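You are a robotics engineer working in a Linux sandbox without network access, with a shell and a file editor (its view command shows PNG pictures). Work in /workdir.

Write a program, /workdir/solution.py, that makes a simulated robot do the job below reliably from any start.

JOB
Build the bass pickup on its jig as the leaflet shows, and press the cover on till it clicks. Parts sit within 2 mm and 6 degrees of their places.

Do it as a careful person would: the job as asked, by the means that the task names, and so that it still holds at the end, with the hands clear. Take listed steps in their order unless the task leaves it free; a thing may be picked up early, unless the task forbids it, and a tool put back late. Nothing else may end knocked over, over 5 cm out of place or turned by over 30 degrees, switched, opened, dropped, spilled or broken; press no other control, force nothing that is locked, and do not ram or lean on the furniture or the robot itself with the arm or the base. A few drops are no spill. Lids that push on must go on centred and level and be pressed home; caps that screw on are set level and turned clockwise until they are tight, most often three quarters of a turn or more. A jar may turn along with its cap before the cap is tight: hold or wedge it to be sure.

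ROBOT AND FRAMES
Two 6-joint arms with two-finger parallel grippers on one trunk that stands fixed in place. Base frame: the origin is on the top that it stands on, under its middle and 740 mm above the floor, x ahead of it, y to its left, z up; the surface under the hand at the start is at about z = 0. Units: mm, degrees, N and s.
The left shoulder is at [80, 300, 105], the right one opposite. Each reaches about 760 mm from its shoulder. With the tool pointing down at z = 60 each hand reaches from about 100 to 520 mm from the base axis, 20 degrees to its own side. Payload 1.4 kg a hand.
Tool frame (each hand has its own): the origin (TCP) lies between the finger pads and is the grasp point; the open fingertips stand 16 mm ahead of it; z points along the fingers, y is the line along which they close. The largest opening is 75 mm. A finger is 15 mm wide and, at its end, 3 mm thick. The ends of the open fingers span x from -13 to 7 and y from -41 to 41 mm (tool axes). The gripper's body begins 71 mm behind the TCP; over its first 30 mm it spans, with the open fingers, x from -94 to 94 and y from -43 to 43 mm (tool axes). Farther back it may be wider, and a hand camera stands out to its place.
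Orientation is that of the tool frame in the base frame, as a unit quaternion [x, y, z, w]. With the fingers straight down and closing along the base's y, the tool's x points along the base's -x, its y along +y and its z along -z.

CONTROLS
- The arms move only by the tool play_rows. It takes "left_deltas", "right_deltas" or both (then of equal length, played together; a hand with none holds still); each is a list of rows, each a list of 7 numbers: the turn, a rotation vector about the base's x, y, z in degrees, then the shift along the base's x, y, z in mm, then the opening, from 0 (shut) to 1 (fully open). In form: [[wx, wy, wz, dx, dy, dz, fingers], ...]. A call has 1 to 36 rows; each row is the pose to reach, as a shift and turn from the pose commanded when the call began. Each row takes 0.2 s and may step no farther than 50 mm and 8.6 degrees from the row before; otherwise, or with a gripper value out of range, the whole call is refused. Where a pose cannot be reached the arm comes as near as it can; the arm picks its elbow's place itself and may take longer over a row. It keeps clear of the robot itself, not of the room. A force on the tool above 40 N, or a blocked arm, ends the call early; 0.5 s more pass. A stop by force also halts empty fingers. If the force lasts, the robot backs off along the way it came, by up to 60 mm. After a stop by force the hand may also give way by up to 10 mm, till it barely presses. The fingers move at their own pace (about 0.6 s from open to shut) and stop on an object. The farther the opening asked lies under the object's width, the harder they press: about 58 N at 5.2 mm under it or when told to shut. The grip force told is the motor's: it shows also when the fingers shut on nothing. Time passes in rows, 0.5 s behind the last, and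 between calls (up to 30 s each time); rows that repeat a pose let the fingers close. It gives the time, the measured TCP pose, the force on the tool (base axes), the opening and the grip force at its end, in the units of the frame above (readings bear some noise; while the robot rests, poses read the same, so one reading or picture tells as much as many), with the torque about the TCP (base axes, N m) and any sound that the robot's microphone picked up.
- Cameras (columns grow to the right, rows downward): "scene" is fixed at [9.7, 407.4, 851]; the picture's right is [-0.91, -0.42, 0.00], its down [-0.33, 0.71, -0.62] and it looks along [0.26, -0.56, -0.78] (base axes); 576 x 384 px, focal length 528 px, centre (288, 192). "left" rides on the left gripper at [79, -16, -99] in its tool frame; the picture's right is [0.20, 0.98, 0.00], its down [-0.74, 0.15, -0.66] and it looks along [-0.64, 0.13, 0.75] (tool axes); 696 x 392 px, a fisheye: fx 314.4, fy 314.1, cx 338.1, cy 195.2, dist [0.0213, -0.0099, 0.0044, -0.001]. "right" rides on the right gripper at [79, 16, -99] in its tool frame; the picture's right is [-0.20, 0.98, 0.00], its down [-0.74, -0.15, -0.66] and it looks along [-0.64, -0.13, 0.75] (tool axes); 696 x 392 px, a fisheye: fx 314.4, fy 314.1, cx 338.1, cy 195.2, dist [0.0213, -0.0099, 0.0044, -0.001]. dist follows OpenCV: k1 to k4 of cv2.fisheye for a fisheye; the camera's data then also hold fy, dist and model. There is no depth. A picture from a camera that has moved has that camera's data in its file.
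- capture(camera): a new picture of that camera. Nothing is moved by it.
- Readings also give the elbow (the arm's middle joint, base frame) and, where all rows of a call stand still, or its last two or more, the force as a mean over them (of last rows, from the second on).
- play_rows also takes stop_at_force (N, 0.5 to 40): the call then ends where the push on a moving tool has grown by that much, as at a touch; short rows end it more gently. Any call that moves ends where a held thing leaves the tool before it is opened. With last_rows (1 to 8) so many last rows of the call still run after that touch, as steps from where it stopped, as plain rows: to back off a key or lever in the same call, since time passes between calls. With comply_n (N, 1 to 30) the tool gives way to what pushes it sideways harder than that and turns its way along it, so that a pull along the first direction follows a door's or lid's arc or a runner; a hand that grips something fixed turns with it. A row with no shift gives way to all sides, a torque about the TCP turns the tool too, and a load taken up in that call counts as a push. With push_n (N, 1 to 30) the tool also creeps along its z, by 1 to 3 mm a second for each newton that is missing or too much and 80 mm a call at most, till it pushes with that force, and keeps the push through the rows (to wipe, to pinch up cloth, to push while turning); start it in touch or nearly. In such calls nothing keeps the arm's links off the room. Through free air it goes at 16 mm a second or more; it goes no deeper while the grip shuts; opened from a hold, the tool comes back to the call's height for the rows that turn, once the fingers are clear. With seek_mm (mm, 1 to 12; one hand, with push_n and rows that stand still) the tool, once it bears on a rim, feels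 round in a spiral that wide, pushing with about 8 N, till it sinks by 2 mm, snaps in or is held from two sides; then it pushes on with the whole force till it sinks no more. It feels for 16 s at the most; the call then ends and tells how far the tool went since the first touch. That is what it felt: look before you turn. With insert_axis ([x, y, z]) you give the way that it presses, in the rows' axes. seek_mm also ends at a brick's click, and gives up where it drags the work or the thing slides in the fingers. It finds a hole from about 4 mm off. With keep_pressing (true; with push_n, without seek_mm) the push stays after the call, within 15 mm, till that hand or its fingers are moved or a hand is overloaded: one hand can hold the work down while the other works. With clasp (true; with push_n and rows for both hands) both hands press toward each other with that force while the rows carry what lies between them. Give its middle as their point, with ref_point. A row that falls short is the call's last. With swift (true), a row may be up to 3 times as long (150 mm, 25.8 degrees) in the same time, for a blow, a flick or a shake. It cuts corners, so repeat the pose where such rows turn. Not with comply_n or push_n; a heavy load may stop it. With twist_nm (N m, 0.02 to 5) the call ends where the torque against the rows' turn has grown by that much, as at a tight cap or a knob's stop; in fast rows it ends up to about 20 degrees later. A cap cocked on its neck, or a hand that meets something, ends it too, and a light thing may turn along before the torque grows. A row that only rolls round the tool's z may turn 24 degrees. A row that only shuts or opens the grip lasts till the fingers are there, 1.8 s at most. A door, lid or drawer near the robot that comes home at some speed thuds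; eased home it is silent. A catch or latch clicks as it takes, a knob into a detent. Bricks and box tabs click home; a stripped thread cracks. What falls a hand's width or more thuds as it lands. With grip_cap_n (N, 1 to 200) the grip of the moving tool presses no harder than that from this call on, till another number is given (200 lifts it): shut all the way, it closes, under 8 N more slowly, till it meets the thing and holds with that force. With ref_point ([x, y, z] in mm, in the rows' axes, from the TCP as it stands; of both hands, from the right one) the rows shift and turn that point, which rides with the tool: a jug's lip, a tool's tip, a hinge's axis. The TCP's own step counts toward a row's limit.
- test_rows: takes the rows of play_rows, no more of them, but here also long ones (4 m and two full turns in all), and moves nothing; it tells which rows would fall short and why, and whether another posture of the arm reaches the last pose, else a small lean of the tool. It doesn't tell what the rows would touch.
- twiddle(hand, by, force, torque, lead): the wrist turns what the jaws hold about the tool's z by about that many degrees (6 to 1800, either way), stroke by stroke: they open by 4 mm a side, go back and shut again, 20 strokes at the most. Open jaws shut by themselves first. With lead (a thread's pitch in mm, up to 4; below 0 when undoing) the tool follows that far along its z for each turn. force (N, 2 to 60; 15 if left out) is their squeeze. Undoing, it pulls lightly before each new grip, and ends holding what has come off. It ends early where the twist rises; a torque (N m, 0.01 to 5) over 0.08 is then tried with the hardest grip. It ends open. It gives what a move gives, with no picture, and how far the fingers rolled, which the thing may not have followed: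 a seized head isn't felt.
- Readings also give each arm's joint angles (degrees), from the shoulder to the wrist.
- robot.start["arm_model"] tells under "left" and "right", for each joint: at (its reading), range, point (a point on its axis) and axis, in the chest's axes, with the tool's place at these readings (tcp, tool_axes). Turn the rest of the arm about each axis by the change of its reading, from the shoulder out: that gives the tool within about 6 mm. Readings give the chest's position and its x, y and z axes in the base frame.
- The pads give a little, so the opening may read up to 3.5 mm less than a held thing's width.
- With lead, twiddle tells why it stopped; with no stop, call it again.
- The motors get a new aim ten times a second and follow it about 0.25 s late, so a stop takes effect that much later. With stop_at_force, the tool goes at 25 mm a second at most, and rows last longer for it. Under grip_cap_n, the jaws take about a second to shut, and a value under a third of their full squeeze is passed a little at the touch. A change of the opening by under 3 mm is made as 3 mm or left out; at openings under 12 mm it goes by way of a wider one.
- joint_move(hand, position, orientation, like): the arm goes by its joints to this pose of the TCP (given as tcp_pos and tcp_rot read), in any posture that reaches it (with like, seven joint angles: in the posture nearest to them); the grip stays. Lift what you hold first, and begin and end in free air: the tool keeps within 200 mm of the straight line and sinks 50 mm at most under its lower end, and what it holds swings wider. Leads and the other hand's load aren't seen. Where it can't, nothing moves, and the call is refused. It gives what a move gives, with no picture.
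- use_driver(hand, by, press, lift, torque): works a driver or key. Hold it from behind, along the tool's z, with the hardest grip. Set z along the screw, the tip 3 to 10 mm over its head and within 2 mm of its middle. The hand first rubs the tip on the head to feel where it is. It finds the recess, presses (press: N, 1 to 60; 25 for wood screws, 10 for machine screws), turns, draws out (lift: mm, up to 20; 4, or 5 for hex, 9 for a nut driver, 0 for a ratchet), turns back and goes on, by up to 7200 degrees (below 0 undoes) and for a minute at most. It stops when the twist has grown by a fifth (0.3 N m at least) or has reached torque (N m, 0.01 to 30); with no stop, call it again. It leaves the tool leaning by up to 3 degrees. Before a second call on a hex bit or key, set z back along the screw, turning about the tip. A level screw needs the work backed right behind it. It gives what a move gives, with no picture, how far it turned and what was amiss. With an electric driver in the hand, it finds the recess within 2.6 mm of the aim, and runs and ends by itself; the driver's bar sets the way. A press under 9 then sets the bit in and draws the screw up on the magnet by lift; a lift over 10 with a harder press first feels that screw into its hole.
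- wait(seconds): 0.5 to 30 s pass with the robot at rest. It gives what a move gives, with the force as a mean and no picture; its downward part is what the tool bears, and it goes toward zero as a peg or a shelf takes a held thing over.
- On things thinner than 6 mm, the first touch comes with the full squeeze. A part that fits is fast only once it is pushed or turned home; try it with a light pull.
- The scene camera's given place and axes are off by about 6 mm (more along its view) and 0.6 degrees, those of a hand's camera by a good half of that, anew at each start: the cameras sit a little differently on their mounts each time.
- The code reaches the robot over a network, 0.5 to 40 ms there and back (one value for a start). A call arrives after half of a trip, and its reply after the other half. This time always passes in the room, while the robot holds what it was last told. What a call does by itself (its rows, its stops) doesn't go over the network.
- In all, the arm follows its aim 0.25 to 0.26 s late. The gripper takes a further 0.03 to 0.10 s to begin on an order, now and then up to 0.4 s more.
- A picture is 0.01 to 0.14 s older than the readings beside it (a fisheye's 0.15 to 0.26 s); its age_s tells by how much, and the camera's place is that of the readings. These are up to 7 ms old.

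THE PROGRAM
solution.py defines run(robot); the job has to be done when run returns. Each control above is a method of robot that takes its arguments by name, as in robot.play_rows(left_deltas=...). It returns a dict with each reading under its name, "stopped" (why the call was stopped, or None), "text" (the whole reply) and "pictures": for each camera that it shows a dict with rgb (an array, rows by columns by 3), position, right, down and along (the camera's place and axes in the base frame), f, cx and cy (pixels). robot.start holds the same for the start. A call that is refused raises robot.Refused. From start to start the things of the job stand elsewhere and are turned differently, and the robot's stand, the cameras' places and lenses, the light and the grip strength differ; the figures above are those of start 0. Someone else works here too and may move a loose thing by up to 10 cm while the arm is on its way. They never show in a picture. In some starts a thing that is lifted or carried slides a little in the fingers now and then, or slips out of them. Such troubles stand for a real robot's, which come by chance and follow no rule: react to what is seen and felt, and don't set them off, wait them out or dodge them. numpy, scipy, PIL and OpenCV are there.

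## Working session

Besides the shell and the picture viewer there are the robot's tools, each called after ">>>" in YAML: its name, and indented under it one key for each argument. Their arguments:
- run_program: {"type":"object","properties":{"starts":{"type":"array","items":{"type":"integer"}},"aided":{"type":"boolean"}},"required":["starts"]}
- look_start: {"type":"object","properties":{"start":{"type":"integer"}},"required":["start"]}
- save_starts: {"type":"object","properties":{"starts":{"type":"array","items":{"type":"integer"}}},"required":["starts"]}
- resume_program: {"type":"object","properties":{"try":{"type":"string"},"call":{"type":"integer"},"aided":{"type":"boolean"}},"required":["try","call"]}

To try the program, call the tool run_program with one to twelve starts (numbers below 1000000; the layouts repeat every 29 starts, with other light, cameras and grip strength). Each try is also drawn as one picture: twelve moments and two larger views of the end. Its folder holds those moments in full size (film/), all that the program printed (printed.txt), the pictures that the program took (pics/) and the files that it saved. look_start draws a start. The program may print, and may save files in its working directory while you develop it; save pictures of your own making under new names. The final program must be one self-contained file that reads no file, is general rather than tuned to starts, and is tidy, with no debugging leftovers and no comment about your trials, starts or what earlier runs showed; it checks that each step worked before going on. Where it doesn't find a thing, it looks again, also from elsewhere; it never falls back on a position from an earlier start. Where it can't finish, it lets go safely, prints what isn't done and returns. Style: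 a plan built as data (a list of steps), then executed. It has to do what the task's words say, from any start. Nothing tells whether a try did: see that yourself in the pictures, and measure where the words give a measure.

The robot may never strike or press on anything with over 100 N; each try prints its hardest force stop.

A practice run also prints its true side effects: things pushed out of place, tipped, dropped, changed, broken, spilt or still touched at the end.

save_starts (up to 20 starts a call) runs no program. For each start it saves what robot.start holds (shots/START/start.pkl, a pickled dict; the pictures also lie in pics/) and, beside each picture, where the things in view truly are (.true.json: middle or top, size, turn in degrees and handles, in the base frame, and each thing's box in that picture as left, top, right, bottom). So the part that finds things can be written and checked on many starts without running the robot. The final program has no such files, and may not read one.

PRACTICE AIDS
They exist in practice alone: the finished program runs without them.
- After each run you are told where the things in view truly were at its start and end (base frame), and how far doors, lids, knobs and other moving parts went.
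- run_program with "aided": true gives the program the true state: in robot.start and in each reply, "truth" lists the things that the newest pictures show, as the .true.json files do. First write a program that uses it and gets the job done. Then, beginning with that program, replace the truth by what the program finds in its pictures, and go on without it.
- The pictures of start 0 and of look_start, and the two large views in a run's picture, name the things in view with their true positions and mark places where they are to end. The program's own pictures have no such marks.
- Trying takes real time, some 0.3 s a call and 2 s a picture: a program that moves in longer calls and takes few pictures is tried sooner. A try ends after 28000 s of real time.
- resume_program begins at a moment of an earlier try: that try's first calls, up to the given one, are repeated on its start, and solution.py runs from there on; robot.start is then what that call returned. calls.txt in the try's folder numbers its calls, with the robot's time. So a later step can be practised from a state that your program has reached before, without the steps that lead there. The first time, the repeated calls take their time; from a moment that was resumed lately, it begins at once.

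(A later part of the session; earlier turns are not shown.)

```bash
cd /workdir; sed -n 261,500p src/50_bench.py; cat src/60_hand.py
```

```text
        return C, self.known.select(thing.slot) - adjoint(inv(C)) @ camera

    def blockers(self, arm, C, shape, but=None):
        """The solids that may hide a shape at C, in the camera's frame."""
        from_tool, from_base = inv(arm.mount), inv(arm.camera)
        solids = moved(hand_solids(arm.width + 1), from_tool)
        for other in self.things:
            if other is not but and other.holder in (None, arm):
                D = (from_tool if other.holder else from_base) @ other.T
                span = sum(np.linalg.norm(s.size * (.5, .5, 1)) / np.linalg.norm(P[:3, 3])
                           for s, P in ((shape, C), (other.shape, D)))
                if np.linalg.norm(unit(C[:3, 3]) - unit(D[:3, 3])) < 1.2 * span:
                    solids += moved(other.shape.solids, D)
        return solids

    def calibrate(self, arm, view):
        """Finds where the camera sits on the hand from the outline of the open fingers."""
        C = inv(arm.mount)
        G = -adjoint(inv(C)) @ arm.mount_errors()
        cov = self.known.of(G) + spread(.2, .15)
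        fit = Fit(view, fingers_shape(arm.width), C).run(cov)
        if fit.share > .6:
            self.known.learn(G, cov, twist_of(inv(C) @ fit.C), fit.information)
        return fit.share > .6

    def track(self, thing, arm, view):
        """Looks for a thing where it is expected. Gives True if it is there, False if not, None if it can't tell."""
        C, G = self.relative(thing, arm)
        distance, cov = np.linalg.norm(C[:3, 3]), self.known.of(G) + FIT_ERROR
        sure = np.sqrt(np.trace(cov[3:, 3:])) < (9 if thing.kind is POLE else 14)
        if C[2, 3] < 0 or distance > (380 if thing.kind is POLE else 500) or thing.kind is POLE and not sure:
            return None
        blockers = self.blockers(arm, C, thing.shape, thing)
        fit = Fit(view, thing.shape, C, blockers)
        if len(fit.points) < 12 or fit.exposed < (.4 if thing.loose else .15):
            return None
        slot, noise = thing.slot, thing.play((.1, .3, .1), (.15, .05, .15)) * bool(thing.holder)
        fit.run(cov + noise)
        if fit.share < .85 and not sure:
            fit = Fit(view, thing.shape, C, blockers).scour(cov)
        elif fit.share < .85 and not thing.sits and (thing.kind.fixed or distance < 300):
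            where, far = self.surprise(thing, arm, view)
            other = Fit(view, thing.shape, C, blockers).run(cov + G[:, where] @ far @ G[:, where].T)
            if other.share > max(fit.share + .15, .8 if thing.kind.fixed else .7):
                fit, slot, noise = other, where, far
        thing.fit = fit
        least, points = (.8, 40) if not sure else (.45 if thing.lying else .55, 12)
        if fit.share < least or len(fit.points) < points or fit.coloured((MAT,), 0) > .6:
            return False if sure and fit.exposed > .5 and distance < 380 else None
        self.known.loosen(slot, noise)
        self.known.learn(G, self.known.of(G) + FIT_ERROR, twist_of(inv(C) @ fit.C), fit.information)
        return True

    def plugs(self, thing, arm, view):
        """Whether the picture shows the bright end of this pole piece, and not the dark of an empty hole."""
        C = inv(arm.camera) @ thing.T
        fit = Fit(view, thing.shape, C, self.blockers(arm, C, thing.shape, thing))
        return fit.coloured(POLE.colours + (CREAM,), 0, brightness=.1) > .6

    def surprise(self, thing, arm, view):
        """What is to blame if a thing isn't quite where it is expected: a slot of the filter, and its added doubt."""
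        if thing.kind.fixed and not any(t.seen and t.kind.fixed and t.fit.view is view for t in self.things):
            return arm.slot[arm.HERE], spread(.6, 4)
        lean, rise = (8, 4) if thing.fallen else (.5, .3)
        return thing.slot, thing.slide() if thing.holder else thing.play((lean, lean, 5), (4, 4, rise))

    def review(self, arm, view):
        """Updates the things in the picture, and forgets those that aren't there or are listed twice."""
        def order(thing):
            return thing.holder is not arm, KINDS.index(thing.kind), np.linalg.norm(thing.middle - arm.tool[:3, 3])
        for thing in sorted((t for t in self.things if t.holder in (None, arm)), key=order):
            if thing.built and thing.kind is POLE:
                continue
            thing.seen = self.track(thing, arm, view)
            if thing.seen:
                thing.hits, thing.misses = thing.hits + 1, 0
            thing.misses += thing.seen is False
            if thing.holder or thing.built:
                continue
            gone = thing.seen is False and thing.loose and thing.fit.coloured((MAT,), 0) > .6
            twice = any(t is not thing and t.loose and t.hits >= thing.hits and
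                        np.linalg.norm(t.middle - thing.middle) < 7 for t in self.all(thing.kind))
            missed = thing.misses >= (min(thing.hits, 4) if thing.loose else thing.hits)
            if gone or twice or missed or thing.hits > 1 and self.floats(thing, 7):
                self.forget(thing)
            elif thing.fallen and thing.hits > 1 and abs(thing.T[2, 2]) > np.cos(5 * DEG):
                self.reinstate(thing)

    # ---- finding new things

    def unexplained(self, arm, view):
        """The colours of the picture, with the known things painted over where they show their own."""
        colours = view.colours.copy()
        for thing in (t for t in self.things if not t.holder):
            ahead, inside = apply(inv(arm.camera), thing.points), np.zeros_like(colours)
            if ahead[:, 2].min() > 0:
                cv2.fillConvexPoly(inside, cv2.convexHull(view.pixels(ahead).round().astype(np.int32)), 1)
                own = (thing.kind.fallen or thing.kind).colours
                own = np.isin(colours, own + BROWN + (STEEL,) * (BLACK in own))
                colours[own & (cv2.dilate(inside, np.ones((5, 5), np.uint8)) > 0)] = MAT
        return colours

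    def patches(self, arm, view, colours, trimmed=False):
        """The rays, in the base frame, of each patch of these colours that no known thing accounts for."""
        camera, mask = arm.camera, np.isin(self.unexplained(arm, view) if trimmed else view.colours, colours)
        kernel = np.ones((4, 4) if STEEL in colours else (1, 1), np.uint8)
        mask = cv2.morphologyEx(mask.astype(np.uint8), cv2.MORPH_OPEN, kernel)
        count, labels, stats, _ = cv2.connectedComponentsWithStats(mask)
        taken = [s for t in self.things if not t.holder and set(t.kind.colours) & set(colours) for s in t.solids[:2]]
        hand = moved(hand_solids(arm.width) + [s for t in self.things if t.holder is arm for s in t.solids], arm.tool)
        for label in range(1, count):
            u, v, w, h, area = stats[label]
            if area < 25:
                continue
            uv = np.argwhere(labels[v:v + h, u:u + w] == label)[::1 + area // 500, ::-1] + (u, v)
            rays = view.rays(uv) @ camera[:3, :3].T
            rays = rays[view.inside(uv) & (rays[:, 2] < -.25)]
            ground = camera[:3, 3] - rays * camera[2, 3] / rays[:, 2:]
            free = ~hidden(ground, camera[:3, 3], hand, 2.5)
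            if free.sum() >= 20 and (trimmed or hidden(ground[free], camera[:3, 3], taken, 2).mean() < .6):
                yield rays[free]

    def guesses(self, kind, rays, eye):
        """Poses in which a thing of this kind would make such a patch, each with its doubt in tilt and height."""
        length, width, height = kind.shape.size
        mid = {COIL: height, BAR: 14, PLATE: 6, JIG: 7}.get(kind, height / 2)
        centre, sides, angle = box_round(on_plane(rays, eye, mid))
        slant = np.linalg.norm(centre - eye[:2]) / eye[2]
        smear = 12 + slant * (20 if kind in (PLATE, STAND) else height)
        if np.linalg.norm(np.r_[centre, 0] - eye) > (380 if kind is POLE else 480):
            return
        if kind is POLE:
            if 7 < max(sides) < 22 + smear and 4 < min(sides) < 26:
                angle += 180 * (apply(inv(flat(*centre, 0, angle)), eye)[0] < 0)
                feet = [flat(*on_plane(rays, eye, level + mid).mean(0), 0, angle) for level in (0, 9, 17)]
                levels = {self.floor(apply(foot, (0, aside, 0))) for foot in feet for aside in (-5, 5)}
                z, rise = np.mean(list(levels)), .1 if levels == {0} else 1 + 1.5 * len(levels)
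                for shown in (mid, height - 3) if z else (mid,):    # against wood, only its top may stand out
                    yield flat(*on_plane(rays, eye, z + shown).mean(0), z), .05, rise
                for along in (0, 3.5, 7):
                    yield flat(*on_plane(rays, eye, z + .8 * width).mean(0), z, angle) @ flat(along) @ LYING, .05, rise
        elif .75 * length < max(sides) < 1.1 * length + smear and .6 * width < min(sides) < 1.1 * width + smear:
            if kind is PLATE:
                yield flat(*centre, 4, angle), 7, 6
            elif kind is BAR:
                yield flat(*centre, 9, angle), 1.5, 6
            else:
                z = 0 if kind.fixed else max(self.floor(p) for p in cv2.boxPoints((centre, (length, width), angle)))
                for turn in (0, 90, 180, 270) if kind is STAND else (0,):
                    yield flat(*centre, z / 2, angle + turn), *((6, 6) if z else (.05, .1))

    def tumbles(self, kind, rays, eye):
        """Like guesses, for a part that has fallen and may lean on something."""
        length, width, height = kind.shape.size
        points = on_plane(rays, eye, 18)
        _, sides, _ = box_round(points)
        if not (.7 * length < max(sides) < 1.7 * length and 4 < min(sides) < width + height + 22):
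            return
        floors = {0, *map(self.floor, points[::len(points) // 12])}
        rolls = (0, -40, 40, -80, 80) if kind.shape.two_faced else (0, -18, 18)
        leaning = itertools.product(np.arange(0, max(floors) + 3, 10), rolls, (0, -17, 17), [(9, 6)])
        level = itertools.product(floors, (0, 90) if kind.shape.two_faced else [0], [0], [(.5, .7)])
        for floor, roll, pitch, doubts in itertools.chain(level, leaning):
            T = flat(z=floor) @ resting(kind.shape, rot((0, pitch * DEG, 0)) @ rot((roll * DEG, 0, 0)))
            centre, _, angle = box_round(on_plane(rays, eye, Thing(kind, T).middle[2]))
            if np.linalg.norm(np.r_[centre, 0] - eye) < 330:
                yield flat(*centre, 0, angle) @ T, *doubts

    def attempt(self, kind, T, lean, rise, arm, view):
        """Fits a guess. Gives the fit and the guess's covariance."""
        prior = Thing(kind, T).play((lean, lean, 30), (40, 40, rise))
        C = inv(arm.camera) @ T
        G = adjoint(inv(C)) @ (arm.mount_errors() + adjoint(inv(arm.mount)) @ arm.tool_errors())
        ray, off = unit(inv(C)[:3, 3]), 1.5 + kind.shape.size[0] / 35
        patch = block_diag(np.outer(T[2, :3], T[2, :3]) / ((6 if kind is POLE else 4) * DEG) ** 2,
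                           (np.eye(3) - np.outer(ray, ray)) / off ** 2)
        cov = self.known.of(G) + prior + FIT_ERROR
        fit = Fit(view, kind.shape, C, self.blockers(arm, C, kind.shape))
        fit.search(np.linalg.inv(np.linalg.inv(cov) + patch))
        fit.refine(C, cov, (4, 3, 2, 1.5, 1.5))
        return fit, prior

    def merit(self, kind, fit, patch, lying):
        """Above zero if the edges fit and the thing has its colour, fills the patch and stands free."""
        least = .5 if lying and kind in self.lost else .8 if kind.shape.two_faced else .7
        if fit.share < least or fit.exposed < (.6 if kind is POLE else .45) or fit.coloured(kind.colours, .5) < .5:
            return 0
        if lying:
            axis = fit.view.colour_at(fit.view.pixels(apply(fit.C, np.outer(np.linspace(2, 20, 10), UP))))
            if np.mean(np.isin(axis, (STEEL, GLARE)) + .6 * (axis == SLATE)) < .75:
                return 0
        uv, normals, _ = fit.image()
        outside = uv + 6 * normals
        outside = outside[~fit.covers(fit.view.rays(outside))]
        known = hidden(900 * fit.view.rays(outside), np.zeros(3), fit.blockers, -1)
        filled = fit.covers(patch).mean()
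        ground = np.isin(fit.view.colour_at(outside), (MAT,) if kind.fixed or kind is POLE else (MAT, WALNUT))
        free = (known | ground).sum() > (.8 if lying else .55) * len(outside)
        return fit.share + filled if free and filled > .7 else 0

    def discover(self, arm, view):
        """Adds the missing things that the picture shows."""
        for kind in self.lost:
            if kind is not POLE and len(self.all(kind, kind.fallen)) < kind.count:
                kind = kind.fallen or kind
                self.detect(kind, self.patches(arm, view, kind.colours, trimmed=True), self.tumbles, arm, view)
        for kind in KINDS:
            if len(self.all(kind)) < kind.count:
                self.detect(kind, self.patches(arm, view, kind.colours), self.guesses, arm, view)

    def detect(self, kind, patches, guesses, arm, view):
        for rays in list(patches):
            best = 0, None
            for T, lean, rise in guesses(kind, rays, arm.camera[:3, 3]):
                fit, prior = self.attempt(kind, T, lean, rise, arm, view)
                merit = self.merit(kind, fit, rays @ arm.camera[:3, :3], kind is POLE and tilt(T) > 45) - lean / 100
                if merit > best[0] and not self.floats(Thing(kind, arm.camera @ fit.C), 10):
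                    best = merit, (fit, T, prior)
            if best[1] and not (kind.fixed and self.all(kind)):
                self.admit(kind, *best[1], arm)

    def admit(self, kind, fit, guess, prior, arm):
        middle = Thing(kind, arm.camera @ fit.C).middle
        solids = ROBOT + [t.solids[0] for t in self.things if not t.holder]
        behind_wall = self.ground.wall_room(middle[None] * (1, 1, 0) + 40 * UP) < 0
        if behind_wall or gap(middle[None], solids) < 3 * (kind is POLE):
            return
        if sum(t.kind is kind and np.linalg.norm(t.middle - middle) < 15 for t in self.mistakes) > 1:
            return
        thing = Thing(kind, guess)
        self.add(thing, prior)
        C, G = self.relative(thing, arm)
        self.known.learn(G, self.known.of(G) + FIT_ERROR, twist_of(inv(C) @ fit.C), fit.information)
        thing.hits, thing.seen, thing.fit = 1, True, fit


# ---------------------------------------------------------------- moving an arm

class Mishap(Exception):
    """Something went wrong that another attempt may put right."""


class Failure(Exception):
    """The job can't go on."""


TROUBLES = (Mishap, ValueError, cv2.error)    # the last two arise from pictures that make no sense


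def between(A, B, share):
    return pose(A[:3, :3] @ rot(share * rotvec(inv(A) @ B)), A[:3, 3] + share * (B[:3, 3] - A[:3, 3]))


def turned(T, turn, about):
    """T turned by a rotation vector of the base frame about a point."""
    return pose(rot(turn), about) @ pose(p=-np.asarray(about)) @ T


class Hand(ArmModel):
    """Moves an arm to true poses. Its aim is the pose last commanded, which the soft joints only come near."""

    def __init__(self, robot, side, bench, hands):
        super().__init__(robot.start, side, bench.known)
        self.robot, self.ground, self.hands = robot, bench.ground, hands
        self.aim, self.astray, self.opening = self.read, False, OPEN
        self.calibrations, self.parked, self.sounds = 0, True, []

    @property
    def lag(self):
        """How far the tool is over its aim."""
        return (self.read - self.aim)[2, 3]

    def row(self, aim):
        return np.r_[rotvec(aim @ inv(self.aim)) / DEG, (aim - self.aim)[:3, 3], self.opening / OPEN].tolist()

    def send(self, control, rows, **options):
        try:
            return control(**{self.side + "_deltas": rows}, **options)
        except self.robot.Refused as refusal:
            raise Mishap(f"a move was refused ({refusal})") from refusal

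    def play(self, aims, **options):
        """Plays a row for each aim till one falls short. Gives the number of those that were reached."""
        reached = 0
        while aims:
            rows = list(itertools.takewhile(lambda row: np.linalg.norm(row[:3]) < 150, map(self.row, aims[:36])))
            reply = self.send(self.robot.play_rows, rows, **options)
            for hand in self.hands:
                hand.note(reply)
            self.aim, aims = aims[len(rows) - 1], aims[len(rows):]
            if reply.get("heard"):
                self.sounds.append(str(reply["heard"]))
            short = re.search(r"out of reach.*?row (\d+)", reply["text"])
            if short or reply["stopped"]:
                self.aim, self.astray = self.read, True
            if reply["stopped"]:
                raise Mishap(f"the {self.side} arm stopped ({reply['stopped']})")
            if short:
                return reached + int(short[1]) - 1
            reached += len(rows)
        return reached

    def follow(self, aims, pace=30, **options):
        """Goes through the aims in straight lines, at most pace mm a row, and leaves out those that it can't reach."""
        while aims:
            rows, ends = [self.aim], []
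            for T in aims:
                start, twist = rows[-1], twist_of(inv(rows[-1]) @ T)
                n = int(max(np.linalg.norm(twist[3:]) / pace, np.linalg.norm(twist[:3]) / DEG / 8)) + 1
                rows += [between(start, T, (i + 1) / n) for i in range(n)]
                ends.append(len(rows) - 1)
            reached = self.play(rows[1:] + rows[-1:], **options)
            aims = aims[np.searchsorted(ends, reached, "right") + 1:]

    def go(self, *poses, **options):
        self.follow([self.reading_for(T)[0] for T in poses], **options)

    def grip(self, opening, **options):
        self.opening = opening
        self.play([self.aim] * 3, **options)

    def wiggle(self, radius):
        angles = np.linspace(0, 4 * np.pi, 17)
        self.play([flat(*radius * np.sin(a / 4) ** .5 * np.array([np.cos(a), np.sin(a)])) @ self.aim for a in angles])

    def nudge(self, T, gain=1.):
        """The aim, shifted and turned by what the tool lacks to the pose T."""
        goal = self.reading_for(T, self.q)[0]
        return pose(rot(gain * rotvec(goal @ inv(self.read))) @ self.aim[:3, :3],
                    self.aim[:3, 3] + gain * (goal - self.read)[:3, 3])

    def miss(self, T, span=50):
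        """How far the fingertips, or points within span of them, are from where they would be at T."""
        error = twist_of(pose(p=-TIP) @ inv(T) @ self.tool @ pose(p=TIP))
        return np.linalg.norm(error * (span, span, span, 1, 1, 1))

    def settle(self, T, tolerance=1., tries=6, **options):
        for _ in range(tries):
            if self.miss(T) < tolerance:
                return True
            aim = self.nudge(T, .85)
            if np.linalg.norm((aim - self.reading_for(T, self.q)[0])[:3, 3]) > 20:
                self.follow([self.read])
                raise Mishap(f"something is in the way of the {self.side} hand")
            self.follow([aim], **options)
        return self.miss(T) < tolerance

    def distance(self, point):
        return np.linalg.norm((point - self.chain.foot)[..., :2], axis=-1)

    def twist(self, T):
        """How far the wrist is turned from straight at T, in degrees."""
        return (heading(T @ DOWN) - self.chain.bearing(T[:3, 3]) + 180) % 360 - 180

    def reaches(self, T, spare=0.):
        """The robot keeps the joints' readings within their range, and their stops the true angles."""
        q = self.reading_for(T)[1]
        return self.chain.allows(q, spare * DEG) and self.chain.allows(q + self.errors[self.ZERO], spare * DEG)

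    def within_reach(self, T):
        """T, with the fingers leaning outward and the wrist turned back as far as the arm needs to get there."""
        axis, back = rot(UP * self.chain.bearing(T[:3, 3]) * DEG) @ (0, -1, 0), -UP * np.sign(self.twist(T))
        changes = sorted(itertools.product(range(0, 49, 4), (0, 6, 15, 30)), key=lambda c: c[0] + 2 * c[1])
        tip = apply(T, TIP)
        poses = (turned(turned(T, back * turn * DEG, tip), axis * lean * DEG, tip) for lean, turn in changes)
        return next(filter(self.reaches, poses), T)

    def off_shoulder(self, T):
        """T, moved outward if the fingers would come close to the arm's own shoulder."""
        points = hand_points(OPEN)
        nearest = self.distance(apply(T, points[points[:, 0] < 20])).min()
        return flat(*unit((T[:3, 3] - self.chain.foot)[:2]) * max(70 - nearest, 0)) @ T

    def route(self, A, B):
        """Poses on a line from A to B that bends round the arm's foot and walls, with the wrist turning as it can."""
        def wrist(T):
            return rotvec(flat(yaw=-self.chain.bearing(T[:3, 3])) @ T @ DOWN)
        foot = self.chain.foot[:2]
        radii = [np.linalg.norm(T[:2, 3] - foot) for T in (A, B)]
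        bearings = [self.chain.bearing(T[:3, 3]) for T in (A, B)]
        swing, roll = abs(bearings[1] - bearings[0]), np.linalg.norm(wrist(B) - wrist(A)) / DEG
        n = int(max(np.linalg.norm((B - A)[:3, 3]) / 28, swing / 7, roll / 35)) + 2
        poses = []
        for share in np.arange(1, n) / n:
            p = A[:3, 3] + share * (B - A)[:3, 3]
            p[:2] = foot + unit(p[:2] - foot) * max(np.linalg.norm(p[:2] - foot), min(*radii, 200))
            R = rot(UP * self.chain.bearing(p) * DEG) @ rot(wrist(A) + share * (wrist(B) - wrist(A))) @ DOWN[:3, :3]
            T = self.within_reach(pose(R, p))
            shifted = (flat(-back) @ T for back in range(0, 90, 10))
            poses.append(next((S for S in shifted if self.ground.wall_room(apply(S, hand_points(OPEN))) > 4), T))
        return poses + [B]

    def way(self, T, height):
        """Up to the height, if the tool is lower, across and down to T."""
        A, B = (self.within_reach(self.off_shoulder(raised(P, max(height - P[2, 3], 0)))) for P in (self.tool, T))
        return [A, *self.route(A, B), T]

    def gets_to(self, T):
        """Asks the robot whether the arm can go to T, and a little lower, without meeting the robot itself."""
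        poses = self.way(T, T[2, 3] + 30)[::-3][::-1] + [raised(T, -3)]
        reply = self.send(self.robot.test_rows, [self.row(self.reading_for(P)[0]) for P in poses])
        short = re.search(r"fall short: row [^(]*?(\d+) \(", reply["text"])
        return not short or int(short[1]) < len(poses) - 1

    def travel(self, T, height):
        """In free air the tool rests near its aim; that sets the aim right after a move that fell short."""
        T = self.off_shoulder(T)
        poses = self.way(T, height)
        for leg in (poses[:1], poses[1:]) if self.astray else (poses,):
            self.go(*leg, pace=32)
            if np.linalg.norm((self.aim - self.read)[:3, 3]) > 9:
                self.aim = self.read
        self.astray = False
        if self.miss(T) > 35:
            raise Mishap(f"the {self.side} arm doesn't get there")
```

```bash
cd /workdir; sed -n 1,330p src/70_builder.py
```

```text
# ---------------------------------------------------------------- choosing how to hold and where to put

class Seat:
    """Where a part is to go: a place on a base thing, or on the mat. It may sit there in any of the twin poses."""

    def __init__(self, kind, base, place, twins=None):
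        self.kind, self.base, self.place = kind, base, place
        self.entry, self.rest = (kind.entry, kind.rest) if base else (2, 0)
        self.twins = twins or [flat(yaw=yaw) for yaw in range(0, 360, 20 if kind is POLE else 180)]

    def at(self, height=0., aside=(0, 0)):
        return (self.base.T if self.base else np.eye(4)) @ self.place @ flat(*aside, height)


@dataclass
class Grasp:
    hand: Hand
    grip: np.ndarray    # the tool's pose in the thing's frame
    opening: float
    goal: np.ndarray    # the tool's pose at the seat


def pinch(x, tip, yaw, pitch, roll=0):
    """The tool's pose with the lowest corner of the fingertips at this height. Below zero they pitch off the camera."""
    lean = rot((roll * DEG, 0, 0)) @ rot((0, pitch * DEG, 0))
    return flat(x, 0, tip + 7 * abs(np.sin(pitch * DEG)), yaw) @ pose(lean) @ DOWN @ pose(p=-TIP)


def backed(T, height):
    """The tool's pose T, moved up between the planes of its pads."""
    return pose(p=height * unit(UP - T[2, 1] * T[:3, 1])) @ T


class Planner:
    def __init__(self, bench, hands):
        self.bench, self.hands = bench, hands
        self.setbacks = []    # the tool's poses in grasps that came to nothing

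    def nearest_hand(self, point):
        return min(self.hands, key=lambda hand: hand.distance(point))

    def grips(self, thing, hand, seat):
        """Tool poses in the thing's frame that could hold it, each with a cost and as they are once it hangs square."""
        kind, (_, width, height) = thing.kind, thing.shape.size
        if thing.lying:
            for yaw, pitch, x in itertools.product((0, 180), (-46, -40, 40, 30, 15, 0, -20), (0, -6, 6)):
                yield abs(pitch) / 10 + abs(x), *[inv(LYING) @ pinch(x, .5, yaw, pitch)] * 2
            for yaw, pitch in itertools.product((90, -90), (0, -20, 20, -35)):
                yield 20 + abs(pitch), *[inv(LYING) @ pinch(0, .5, yaw, pitch)] * 2
        elif thing.fallen:
            for side, roll in itertools.product(range(0, 360, 90), (0, -15, 15, -30, 30)):
                frame, square = (pose(rot((a * DEG, 0, 0)), UP * height / 2) for a in (side + roll, side))
                lean, depth = tilt(thing.T @ frame), np.abs(frame[:3, 2]) @ thing.shape.size / 2 - 1.5
                tips = (-depth, 0) if lean < 40 else ()
                for yaw, pitch, x, tip in itertools.product((0, 180), (0, -20, 15), (0, -20, 20), tips):
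                    cost = abs(roll) + .7 * lean + abs(pitch) + abs(x) + 10 * (tip == 0)
                    yield cost, frame @ pinch(x, tip, yaw, pitch), square @ pinch(x, tip, yaw, pitch)
        elif kind is POLE:
            outward = hand.chain.bearing(thing.middle) - heading(thing.T)
            for turn, pitch in itertools.product(range(-100, 101, 20), (0, -10, -20, -30, -38, -45, 15, 30)):
                yield abs(pitch), *[pinch(0, kind.tip, outward + turn, pitch)] * 2
        else:
            shifts = (0,) if kind is BAR and seat.base else (0, -12, 12, -24, 24, -32, 32)
            rolls = [roll for roll in (0, -7, 7, -13, 13) if kind.tip + width * abs(roll) * DEG <= .7 * height]
            for yaw, pitch in itertools.product((90, -90), (0, -10, -20)) if kind is BAR and not seat.base else ():
                yield 20 + abs(pitch), *[pinch(0, kind.tip, yaw, pitch)] * 2
            for yaw, pitch, x, roll in itertools.product((0, 180), (0, -10, -20, -30, 12), shifts, rolls):
                tip = kind.tip + width / 2 * abs(np.sin(roll * DEG))
                yield abs(pitch) + abs(x) + 3 * abs(roll), pinch(x, tip, yaw, pitch, roll), pinch(x, tip, yaw, pitch)

    def twins(self, thing, hand, held, seat, spare):
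        """The twin poses in which the hand can set down a part held like this, each with the tool's pose.

        A plan asks for some degrees and a little room to spare, as the part never sits in the fingers quite as planned.
        """
        options = [(twin, seat.at(seat.rest) @ twin @ inv(held)) for twin in seat.twins]
        for twin, low in sorted(options, key=lambda option: abs(hand.twist(option[1])) + 3 * tilt(option[1] @ DOWN)):
            high = raised(low, seat.entry + 6 - seat.rest)
            if low[2, 2] < -.55 and abs(hand.twist(low)) < 125 and all(hand.reaches(T, spare) for T in (high, low)):
                if self.bench.clearance(low, thing.breadth(held) + 6, thing) > 1 + spare / 4:
                    yield twin, low

    def cost(self, thing, hand, tool):
        """Is infinite for a wrist that is turned too far, and for a grasp like two that came to nothing."""
        alike = sum(np.linalg.norm(twist_of(inv(T) @ tool) * (60, 60, 60, 1, 1, 1)) < 16 for T in self.setbacks)
        if alike > 1 or abs(hand.twist(tool)) > 125:
            return np.inf
        return hand.distance(thing.middle) / 40 + (hand.twist(tool) / 35) ** 2 + 20 * alike

    def grasps(self, thing, seat):
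        """The grasps that bring the thing to the seat: the handiest first, and last those with little room."""
        options = [(cost + self.cost(thing, hand, thing.T @ grip), hand, grip, square)
                   for hand in self.hands if max(hand.distance(thing.middle), hand.distance(seat.at()[:3, 3])) < 625
                   for cost, grip, square in self.grips(thing, hand, seat)]
        narrow = []
        for cost, hand, grip, square in sorted(options, key=lambda option: option[0]):
            tool = thing.T @ grip
            if not (cost < np.inf and hand.reaches(raised(tool, 12)) and hand.reaches(tool)):
                continue
            openings = np.minimum(thing.breadth(inv(grip if thing.fallen else square)) + (13, 7), OPEN)
            room, opening = max((self.bench.clearance(tool, w, thing), w) for w in openings)
            for _, goal in itertools.islice(self.twins(thing, hand, inv(square), seat, 1.5), int(room > .5)):
                if room < 3:
                    narrow.append((room, Grasp(hand, grip, opening, goal)))
                else:
                    yield Grasp(hand, grip, opening, goal)
        yield from (grasp for _, grasp in sorted(narrow, key=lambda option: -option[0]))

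    def spots(self, thing, start):
        """Some free seats on the mat that suit both the hand that has to fetch the thing and the one that builds."""
        radius = max(thing.shape.size[0] / 2 + 18, 34)
        hands = [thing.holder or self.nearest_hand(start), self.nearest_hand(self.bench.all(JIG)[0].middle)]
        places = self.bench.ground.open_places(radius)
        for other in self.bench.things:
            if other is not thing and not other.holder:
                places = places[cdist(places[:, :2], other.points[::3, :2]).min(1) > radius]
        reach = cdist(places, [hand.chain.foot for hand in hands])
        way, cramped = np.linalg.norm((places - start)[:, :2], axis=1), 220 - np.linalg.norm(places, axis=1)
        cost = np.abs(reach - 300).max(1) + .2 * way + 100 * (way < 30) + 2 * np.maximum(cramped, 0)
        for _ in range(4):
            if np.isfinite(cost).any():
                place = places[cost.argmin()]
                cost[np.linalg.norm(places - place, axis=1) < 45] = np.inf
                yield flat(*place, np.mean([hand.chain.bearing(place) for hand in hands]))

    def resting_places(self, thing, start):
        """Seats on the mat for a thing that is now at the start; a pole piece stands there if it can.

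        Where the hand can't turn a thing upright, it lets go of it at a lean from which it rights itself.
        """
        spots = list(self.spots(thing, start))
        if thing.fallen:
            steepest = np.arctan2(*thing.shape.size[1:]) - 13 * DEG
            turns = itertools.product((0, np.pi), (0, np.pi), (0, -steepest, steepest))
            twins = [resting(thing.shape, rot(UP * yaw) @ rot((face + roll, 0, 0))) for yaw, face, roll in turns]
            return [Seat(thing.kind, None, spot, twins) for spot in spots]
        if thing.kind is not POLE:
            return [Seat(thing.kind, None, spot) for spot in spots]
        turns = itertools.product(range(0, 360, 20), (-10, 10) if thing.lying else (0,), (np.eye(4), UPENDED))
        standing = [flat(yaw=yaw) @ pose(rot((0, lean * DEG, 0))) @ end for yaw, lean, end in turns]
        lying = [flat(yaw=yaw) @ LYING for yaw in (0, 180)]
        return [Seat(POLE, None, spot, twins) for twins in (standing, lying) for spot in spots]


# ---------------------------------------------------------------- doing the job

# Where to look from: the distance and outward bearing from the arm's foot, the fingers' pitch and the wrist's turn.
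VIEWS = [(170, bearing, 20, 0) for bearing in (-10, -45, -78)] + \
        [(330, bearing, 0, 0) for bearing in (-75, -50, -25, 0, 25, 50)] + [(170, 70, 20, 0), (170, 30, 20, 0)]
MORE_VIEWS = [(250, bearing, 18, 0) for bearing in range(-80, 61, 28)] + \
             list(itertools.product((200, 400), range(-60, 41, 33), [0], (-75, 75)))
PARKED = (190, 50, 0, 0)
HIGH = 122    # the tool's height for passing over unknown things
ATTEMPTS = 12


class Builder:
    def __init__(self, robot):
        self.robot, self.bench, self.hands = robot, Bench(Filter()), []
        for side in ("left", "right"):
            self.hands.append(Hand(robot, side, self.bench, self.hands))
        self.planner = Planner(self.bench, self.hands)
        self.work = {}                    # the jig and the parts built so far, by name
        self.begun = set()                # the names of the parts that have been gone for
        self.clue = np.zeros(3)           # where a search begins: where something was last taken or lost
        self.slipped_near_work = False    # whether a pole piece has, and so may have dropped into a hole

    # ---- looking

    def look(self, hand):
        view = View(self.robot.capture(camera=hand.side)["pictures"][hand.side])
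        hand.mounts.append(inv(hand.read) @ view.given)
        if hand.calibrations < 2 and hand.width > OPEN - 5:
            hand.calibrations += self.bench.calibrate(hand, view)
        self.bench.review(hand, view)
        self.bench.discover(hand, view)
        if len(hand.mounts) > 2:
            self.bench.ground.note(view, hand.camera, [t for t in self.bench.things if t.hits > 1 and not t.holder])
        return view

    def viewpoint(self, hand, radius, bearing, pitch, turn):
        foot = hand.chain.foot
        return hand.within_reach(flat(*foot, bearing * np.sign(foot[1])) @ pinch(radius, HIGH - TIP[2], turn, pitch))

    def look_from(self, hand, T, height=HIGH):
        hand.opening = OPEN
        hand.travel(T, HIGH if hand.parked else height)
        hand.parked = False
        self.look(hand)

    def is_free(self, hand, T):
        """Whether the open hand can go to T without meeting anything."""
        if self.bench.clearance(T, OPEN) < 3 or not hand.reaches(T):
            return False
        self.park(but=hand)
        return hand.gets_to(T)

    def overlook(self, hand, place, side=0):
        """Looks at a place from above, if the hand gets there: from a side that shows it and hasn't misled before."""
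        over = flat(*place[:2], 0, hand.chain.bearing(place))
        side += sum(np.linalg.norm(t.middle - place) < 15 for t in self.bench.mistakes)
        views = itertools.product((10, 50, -30), np.roll((0, -45, 45, -90, 90), side), (0, -20))
        poses = [over @ flat(yaw=turn) @ pinch(-back, 75, 0, pitch) for back, turn, pitch in views]
        solids = [s for t in self.bench.things if not t.holder and gap(place[None], t.solids) > 2 for s in t.solids]
        for T in sorted(poses, key=lambda T: hidden(place[None], (T @ hand.mount)[:3, 3], solids, 4)[0]):
            T = hand.within_reach(T)
            if self.is_free(hand, T):
                return self.look_from(hand, T, self.cruise(hand))

    def park(self, but=None):
        for hand in self.hands:
            if hand is not but and not hand.parked:
                hand.opening = OPEN
                hand.travel(self.viewpoint(hand, *PARKED), HIGH)
                hand.parked = True

    def found(self, kind, besides):
        """The things of a kind that have been seen twice and aren't built in. Without one, takes second looks."""
        for _ in range(kind.count + 1):
            things = [t for t in self.bench.all(kind, kind.fallen) if not t.built and t not in besides]
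            if not things or max(t.hits for t in things) > 1:
                return [t for t in things if t.hits > 1]
            self.overlook(self.planner.nearest_hand(things[0].middle), things[0].middle, side=1)
            if things[0].hits < 2:
                self.bench.dismiss(things[0])
        return []

    def look_round(self, wide):
        """Takes one look after another, first at the clue from several sides."""
        def remoteness(option):
            return np.linalg.norm((apply(option[1], (-50, 0, 0)) - self.clue)[:2]) + 100 * option[0].parked
        for side in (0, 3, 4) if self.clue.any() else ():
            yield self.overlook(self.planner.nearest_hand(self.clue), self.clue, side)
        views = [(hand, self.viewpoint(hand, *view)) for hand in self.hands for view in MORE_VIEWS + VIEWS]
        for hand, T in sorted(views, key=remoteness)[:None if wide else 3]:
            if self.is_free(hand, T):
                yield self.look_from(hand, T)

    def search(self, kind, besides=(), wide=True):
        """Looks round till it has found things of a kind."""
        if things := self.found(kind, besides):
            return things
        if kind not in self.bench.lost and not kind.fixed:
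            self.bench.lost.append(kind)
        for _ in self.look_round(wide):
            if things := self.found(kind, besides):
                return things
        if wide:
            raise Failure(f"no {kind.name} is to be seen")
        return []

    def confirm(self, thing, hand, close):
        """Makes sure that the thing that the hand goes for is there. Close by, the fingers may hide much of it."""
        view = self.look(hand)
        if thing.seen is None and not close:
            hover, opening = hand.tool, hand.opening
            self.overlook(hand, thing.middle, side=1)
            hand.opening, view = opening, None
            hand.travel(hover, self.cruise(hand))
        doubtful = thing.seen is False and thing.fit.share < .4 if close else not thing.seen
        if thing in self.bench.things and doubtful:
            self.bench.forget(thing)
            if view:
                self.bench.discover(hand, view)
        if thing not in self.bench.things:
            if thing.hits < 4:
                self.bench.dismiss(thing)
            raise Mishap(f"the {thing.kind.name} isn't where it was")

    # ---- moving parts

    def cruise(self, hand):
        """The height of the tool at which it and its load pass over the known things."""
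        held = self.bench.held(hand)
        tallest = max(t.points[:, 2].max() for t in self.bench.things if not t.holder)
        return max(tallest, 30) + 22 + max(TIP[2], held.points[:, 2].max() if held else 0, held.T[2, 3] if held else 0)

    def holds(self, thing, hand):
        held = thing.T if thing.holder else inv(hand.tool) @ thing.T
        return hand.width > 2 if thing.fallen else abs(hand.width + 1 - thing.breadth(held)) < 3

    def choose_grasp(self, thing, seat):
        for grasp in itertools.islice(self.planner.grasps(thing, seat), 40):
            self.park(but=grasp.hand)
            if grasp.hand.gets_to(thing.T @ grasp.grip) and grasp.hand.gets_to(grasp.goal):
                return grasp
        return None

    def choose_twin(self, thing, seat):
        twins = self.planner.twins(thing, thing.holder, thing.T, seat, -1.5)
        return next((twin for twin, goal in twins if thing.holder.gets_to(goal)), None)

    def move(self, thing, seat):
        """Takes the thing to the seat. Gives the hand and the twin pose, or None if there is no way to hold it."""
        grasp = self.choose_grasp(thing, seat)
        if not grasp:
            return None
        self.planner.setbacks.append(thing.T @ grasp.grip)
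        self.take(thing, grasp)
        twin = self.choose_twin(thing, seat)
        if twin is None:
            raise Mishap(f"the {thing.kind.name} can't be set down as it is held")
        self.put(thing, seat, twin)
        self.planner.setbacks.pop()
        return grasp.hand, twin

    def take(self, thing, grasp):
        def tool(height=0.):
            return backed(thing.T @ grasp.grip, height)
        hand, self.clue = grasp.hand, thing.middle
        hand.sounds.clear()
        above = thing.points[:, 2].max() - apply(tool(), TIP)[2] + 8
        hand.opening = min(grasp.opening + 25, OPEN)
        hand.travel(hand.within_reach(tool(above + 22)), HIGH if hand.parked else self.cruise(hand))
        hand.parked = False
        self.confirm(thing, hand, close=False)
        hand.opening = grasp.opening
        hand.settle(hand.within_reach(tool(above)), 1.5, 5, pace=10)
        hand.settle(hand.within_reach(tool(above - 6)), 1, 3)
        hand.follow([hand.nudge(tool(1))], pace=8)
        hand.settle(tool(), .8, 4)
        self.confirm(thing, hand, close=True)
        if hand.miss(tool()) > 1.5 and not hand.settle(tool(), 2.5, 3):
            raise Mishap(f"the fingers don't get round the {thing.kind.name}")
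        if thing.kind is PLATE:
            hand.follow([raised(hand.aim, -3)])
        hand.grip(0, grip_cap_n=thing.kind.force)
        if not self.holds(thing, hand):
```

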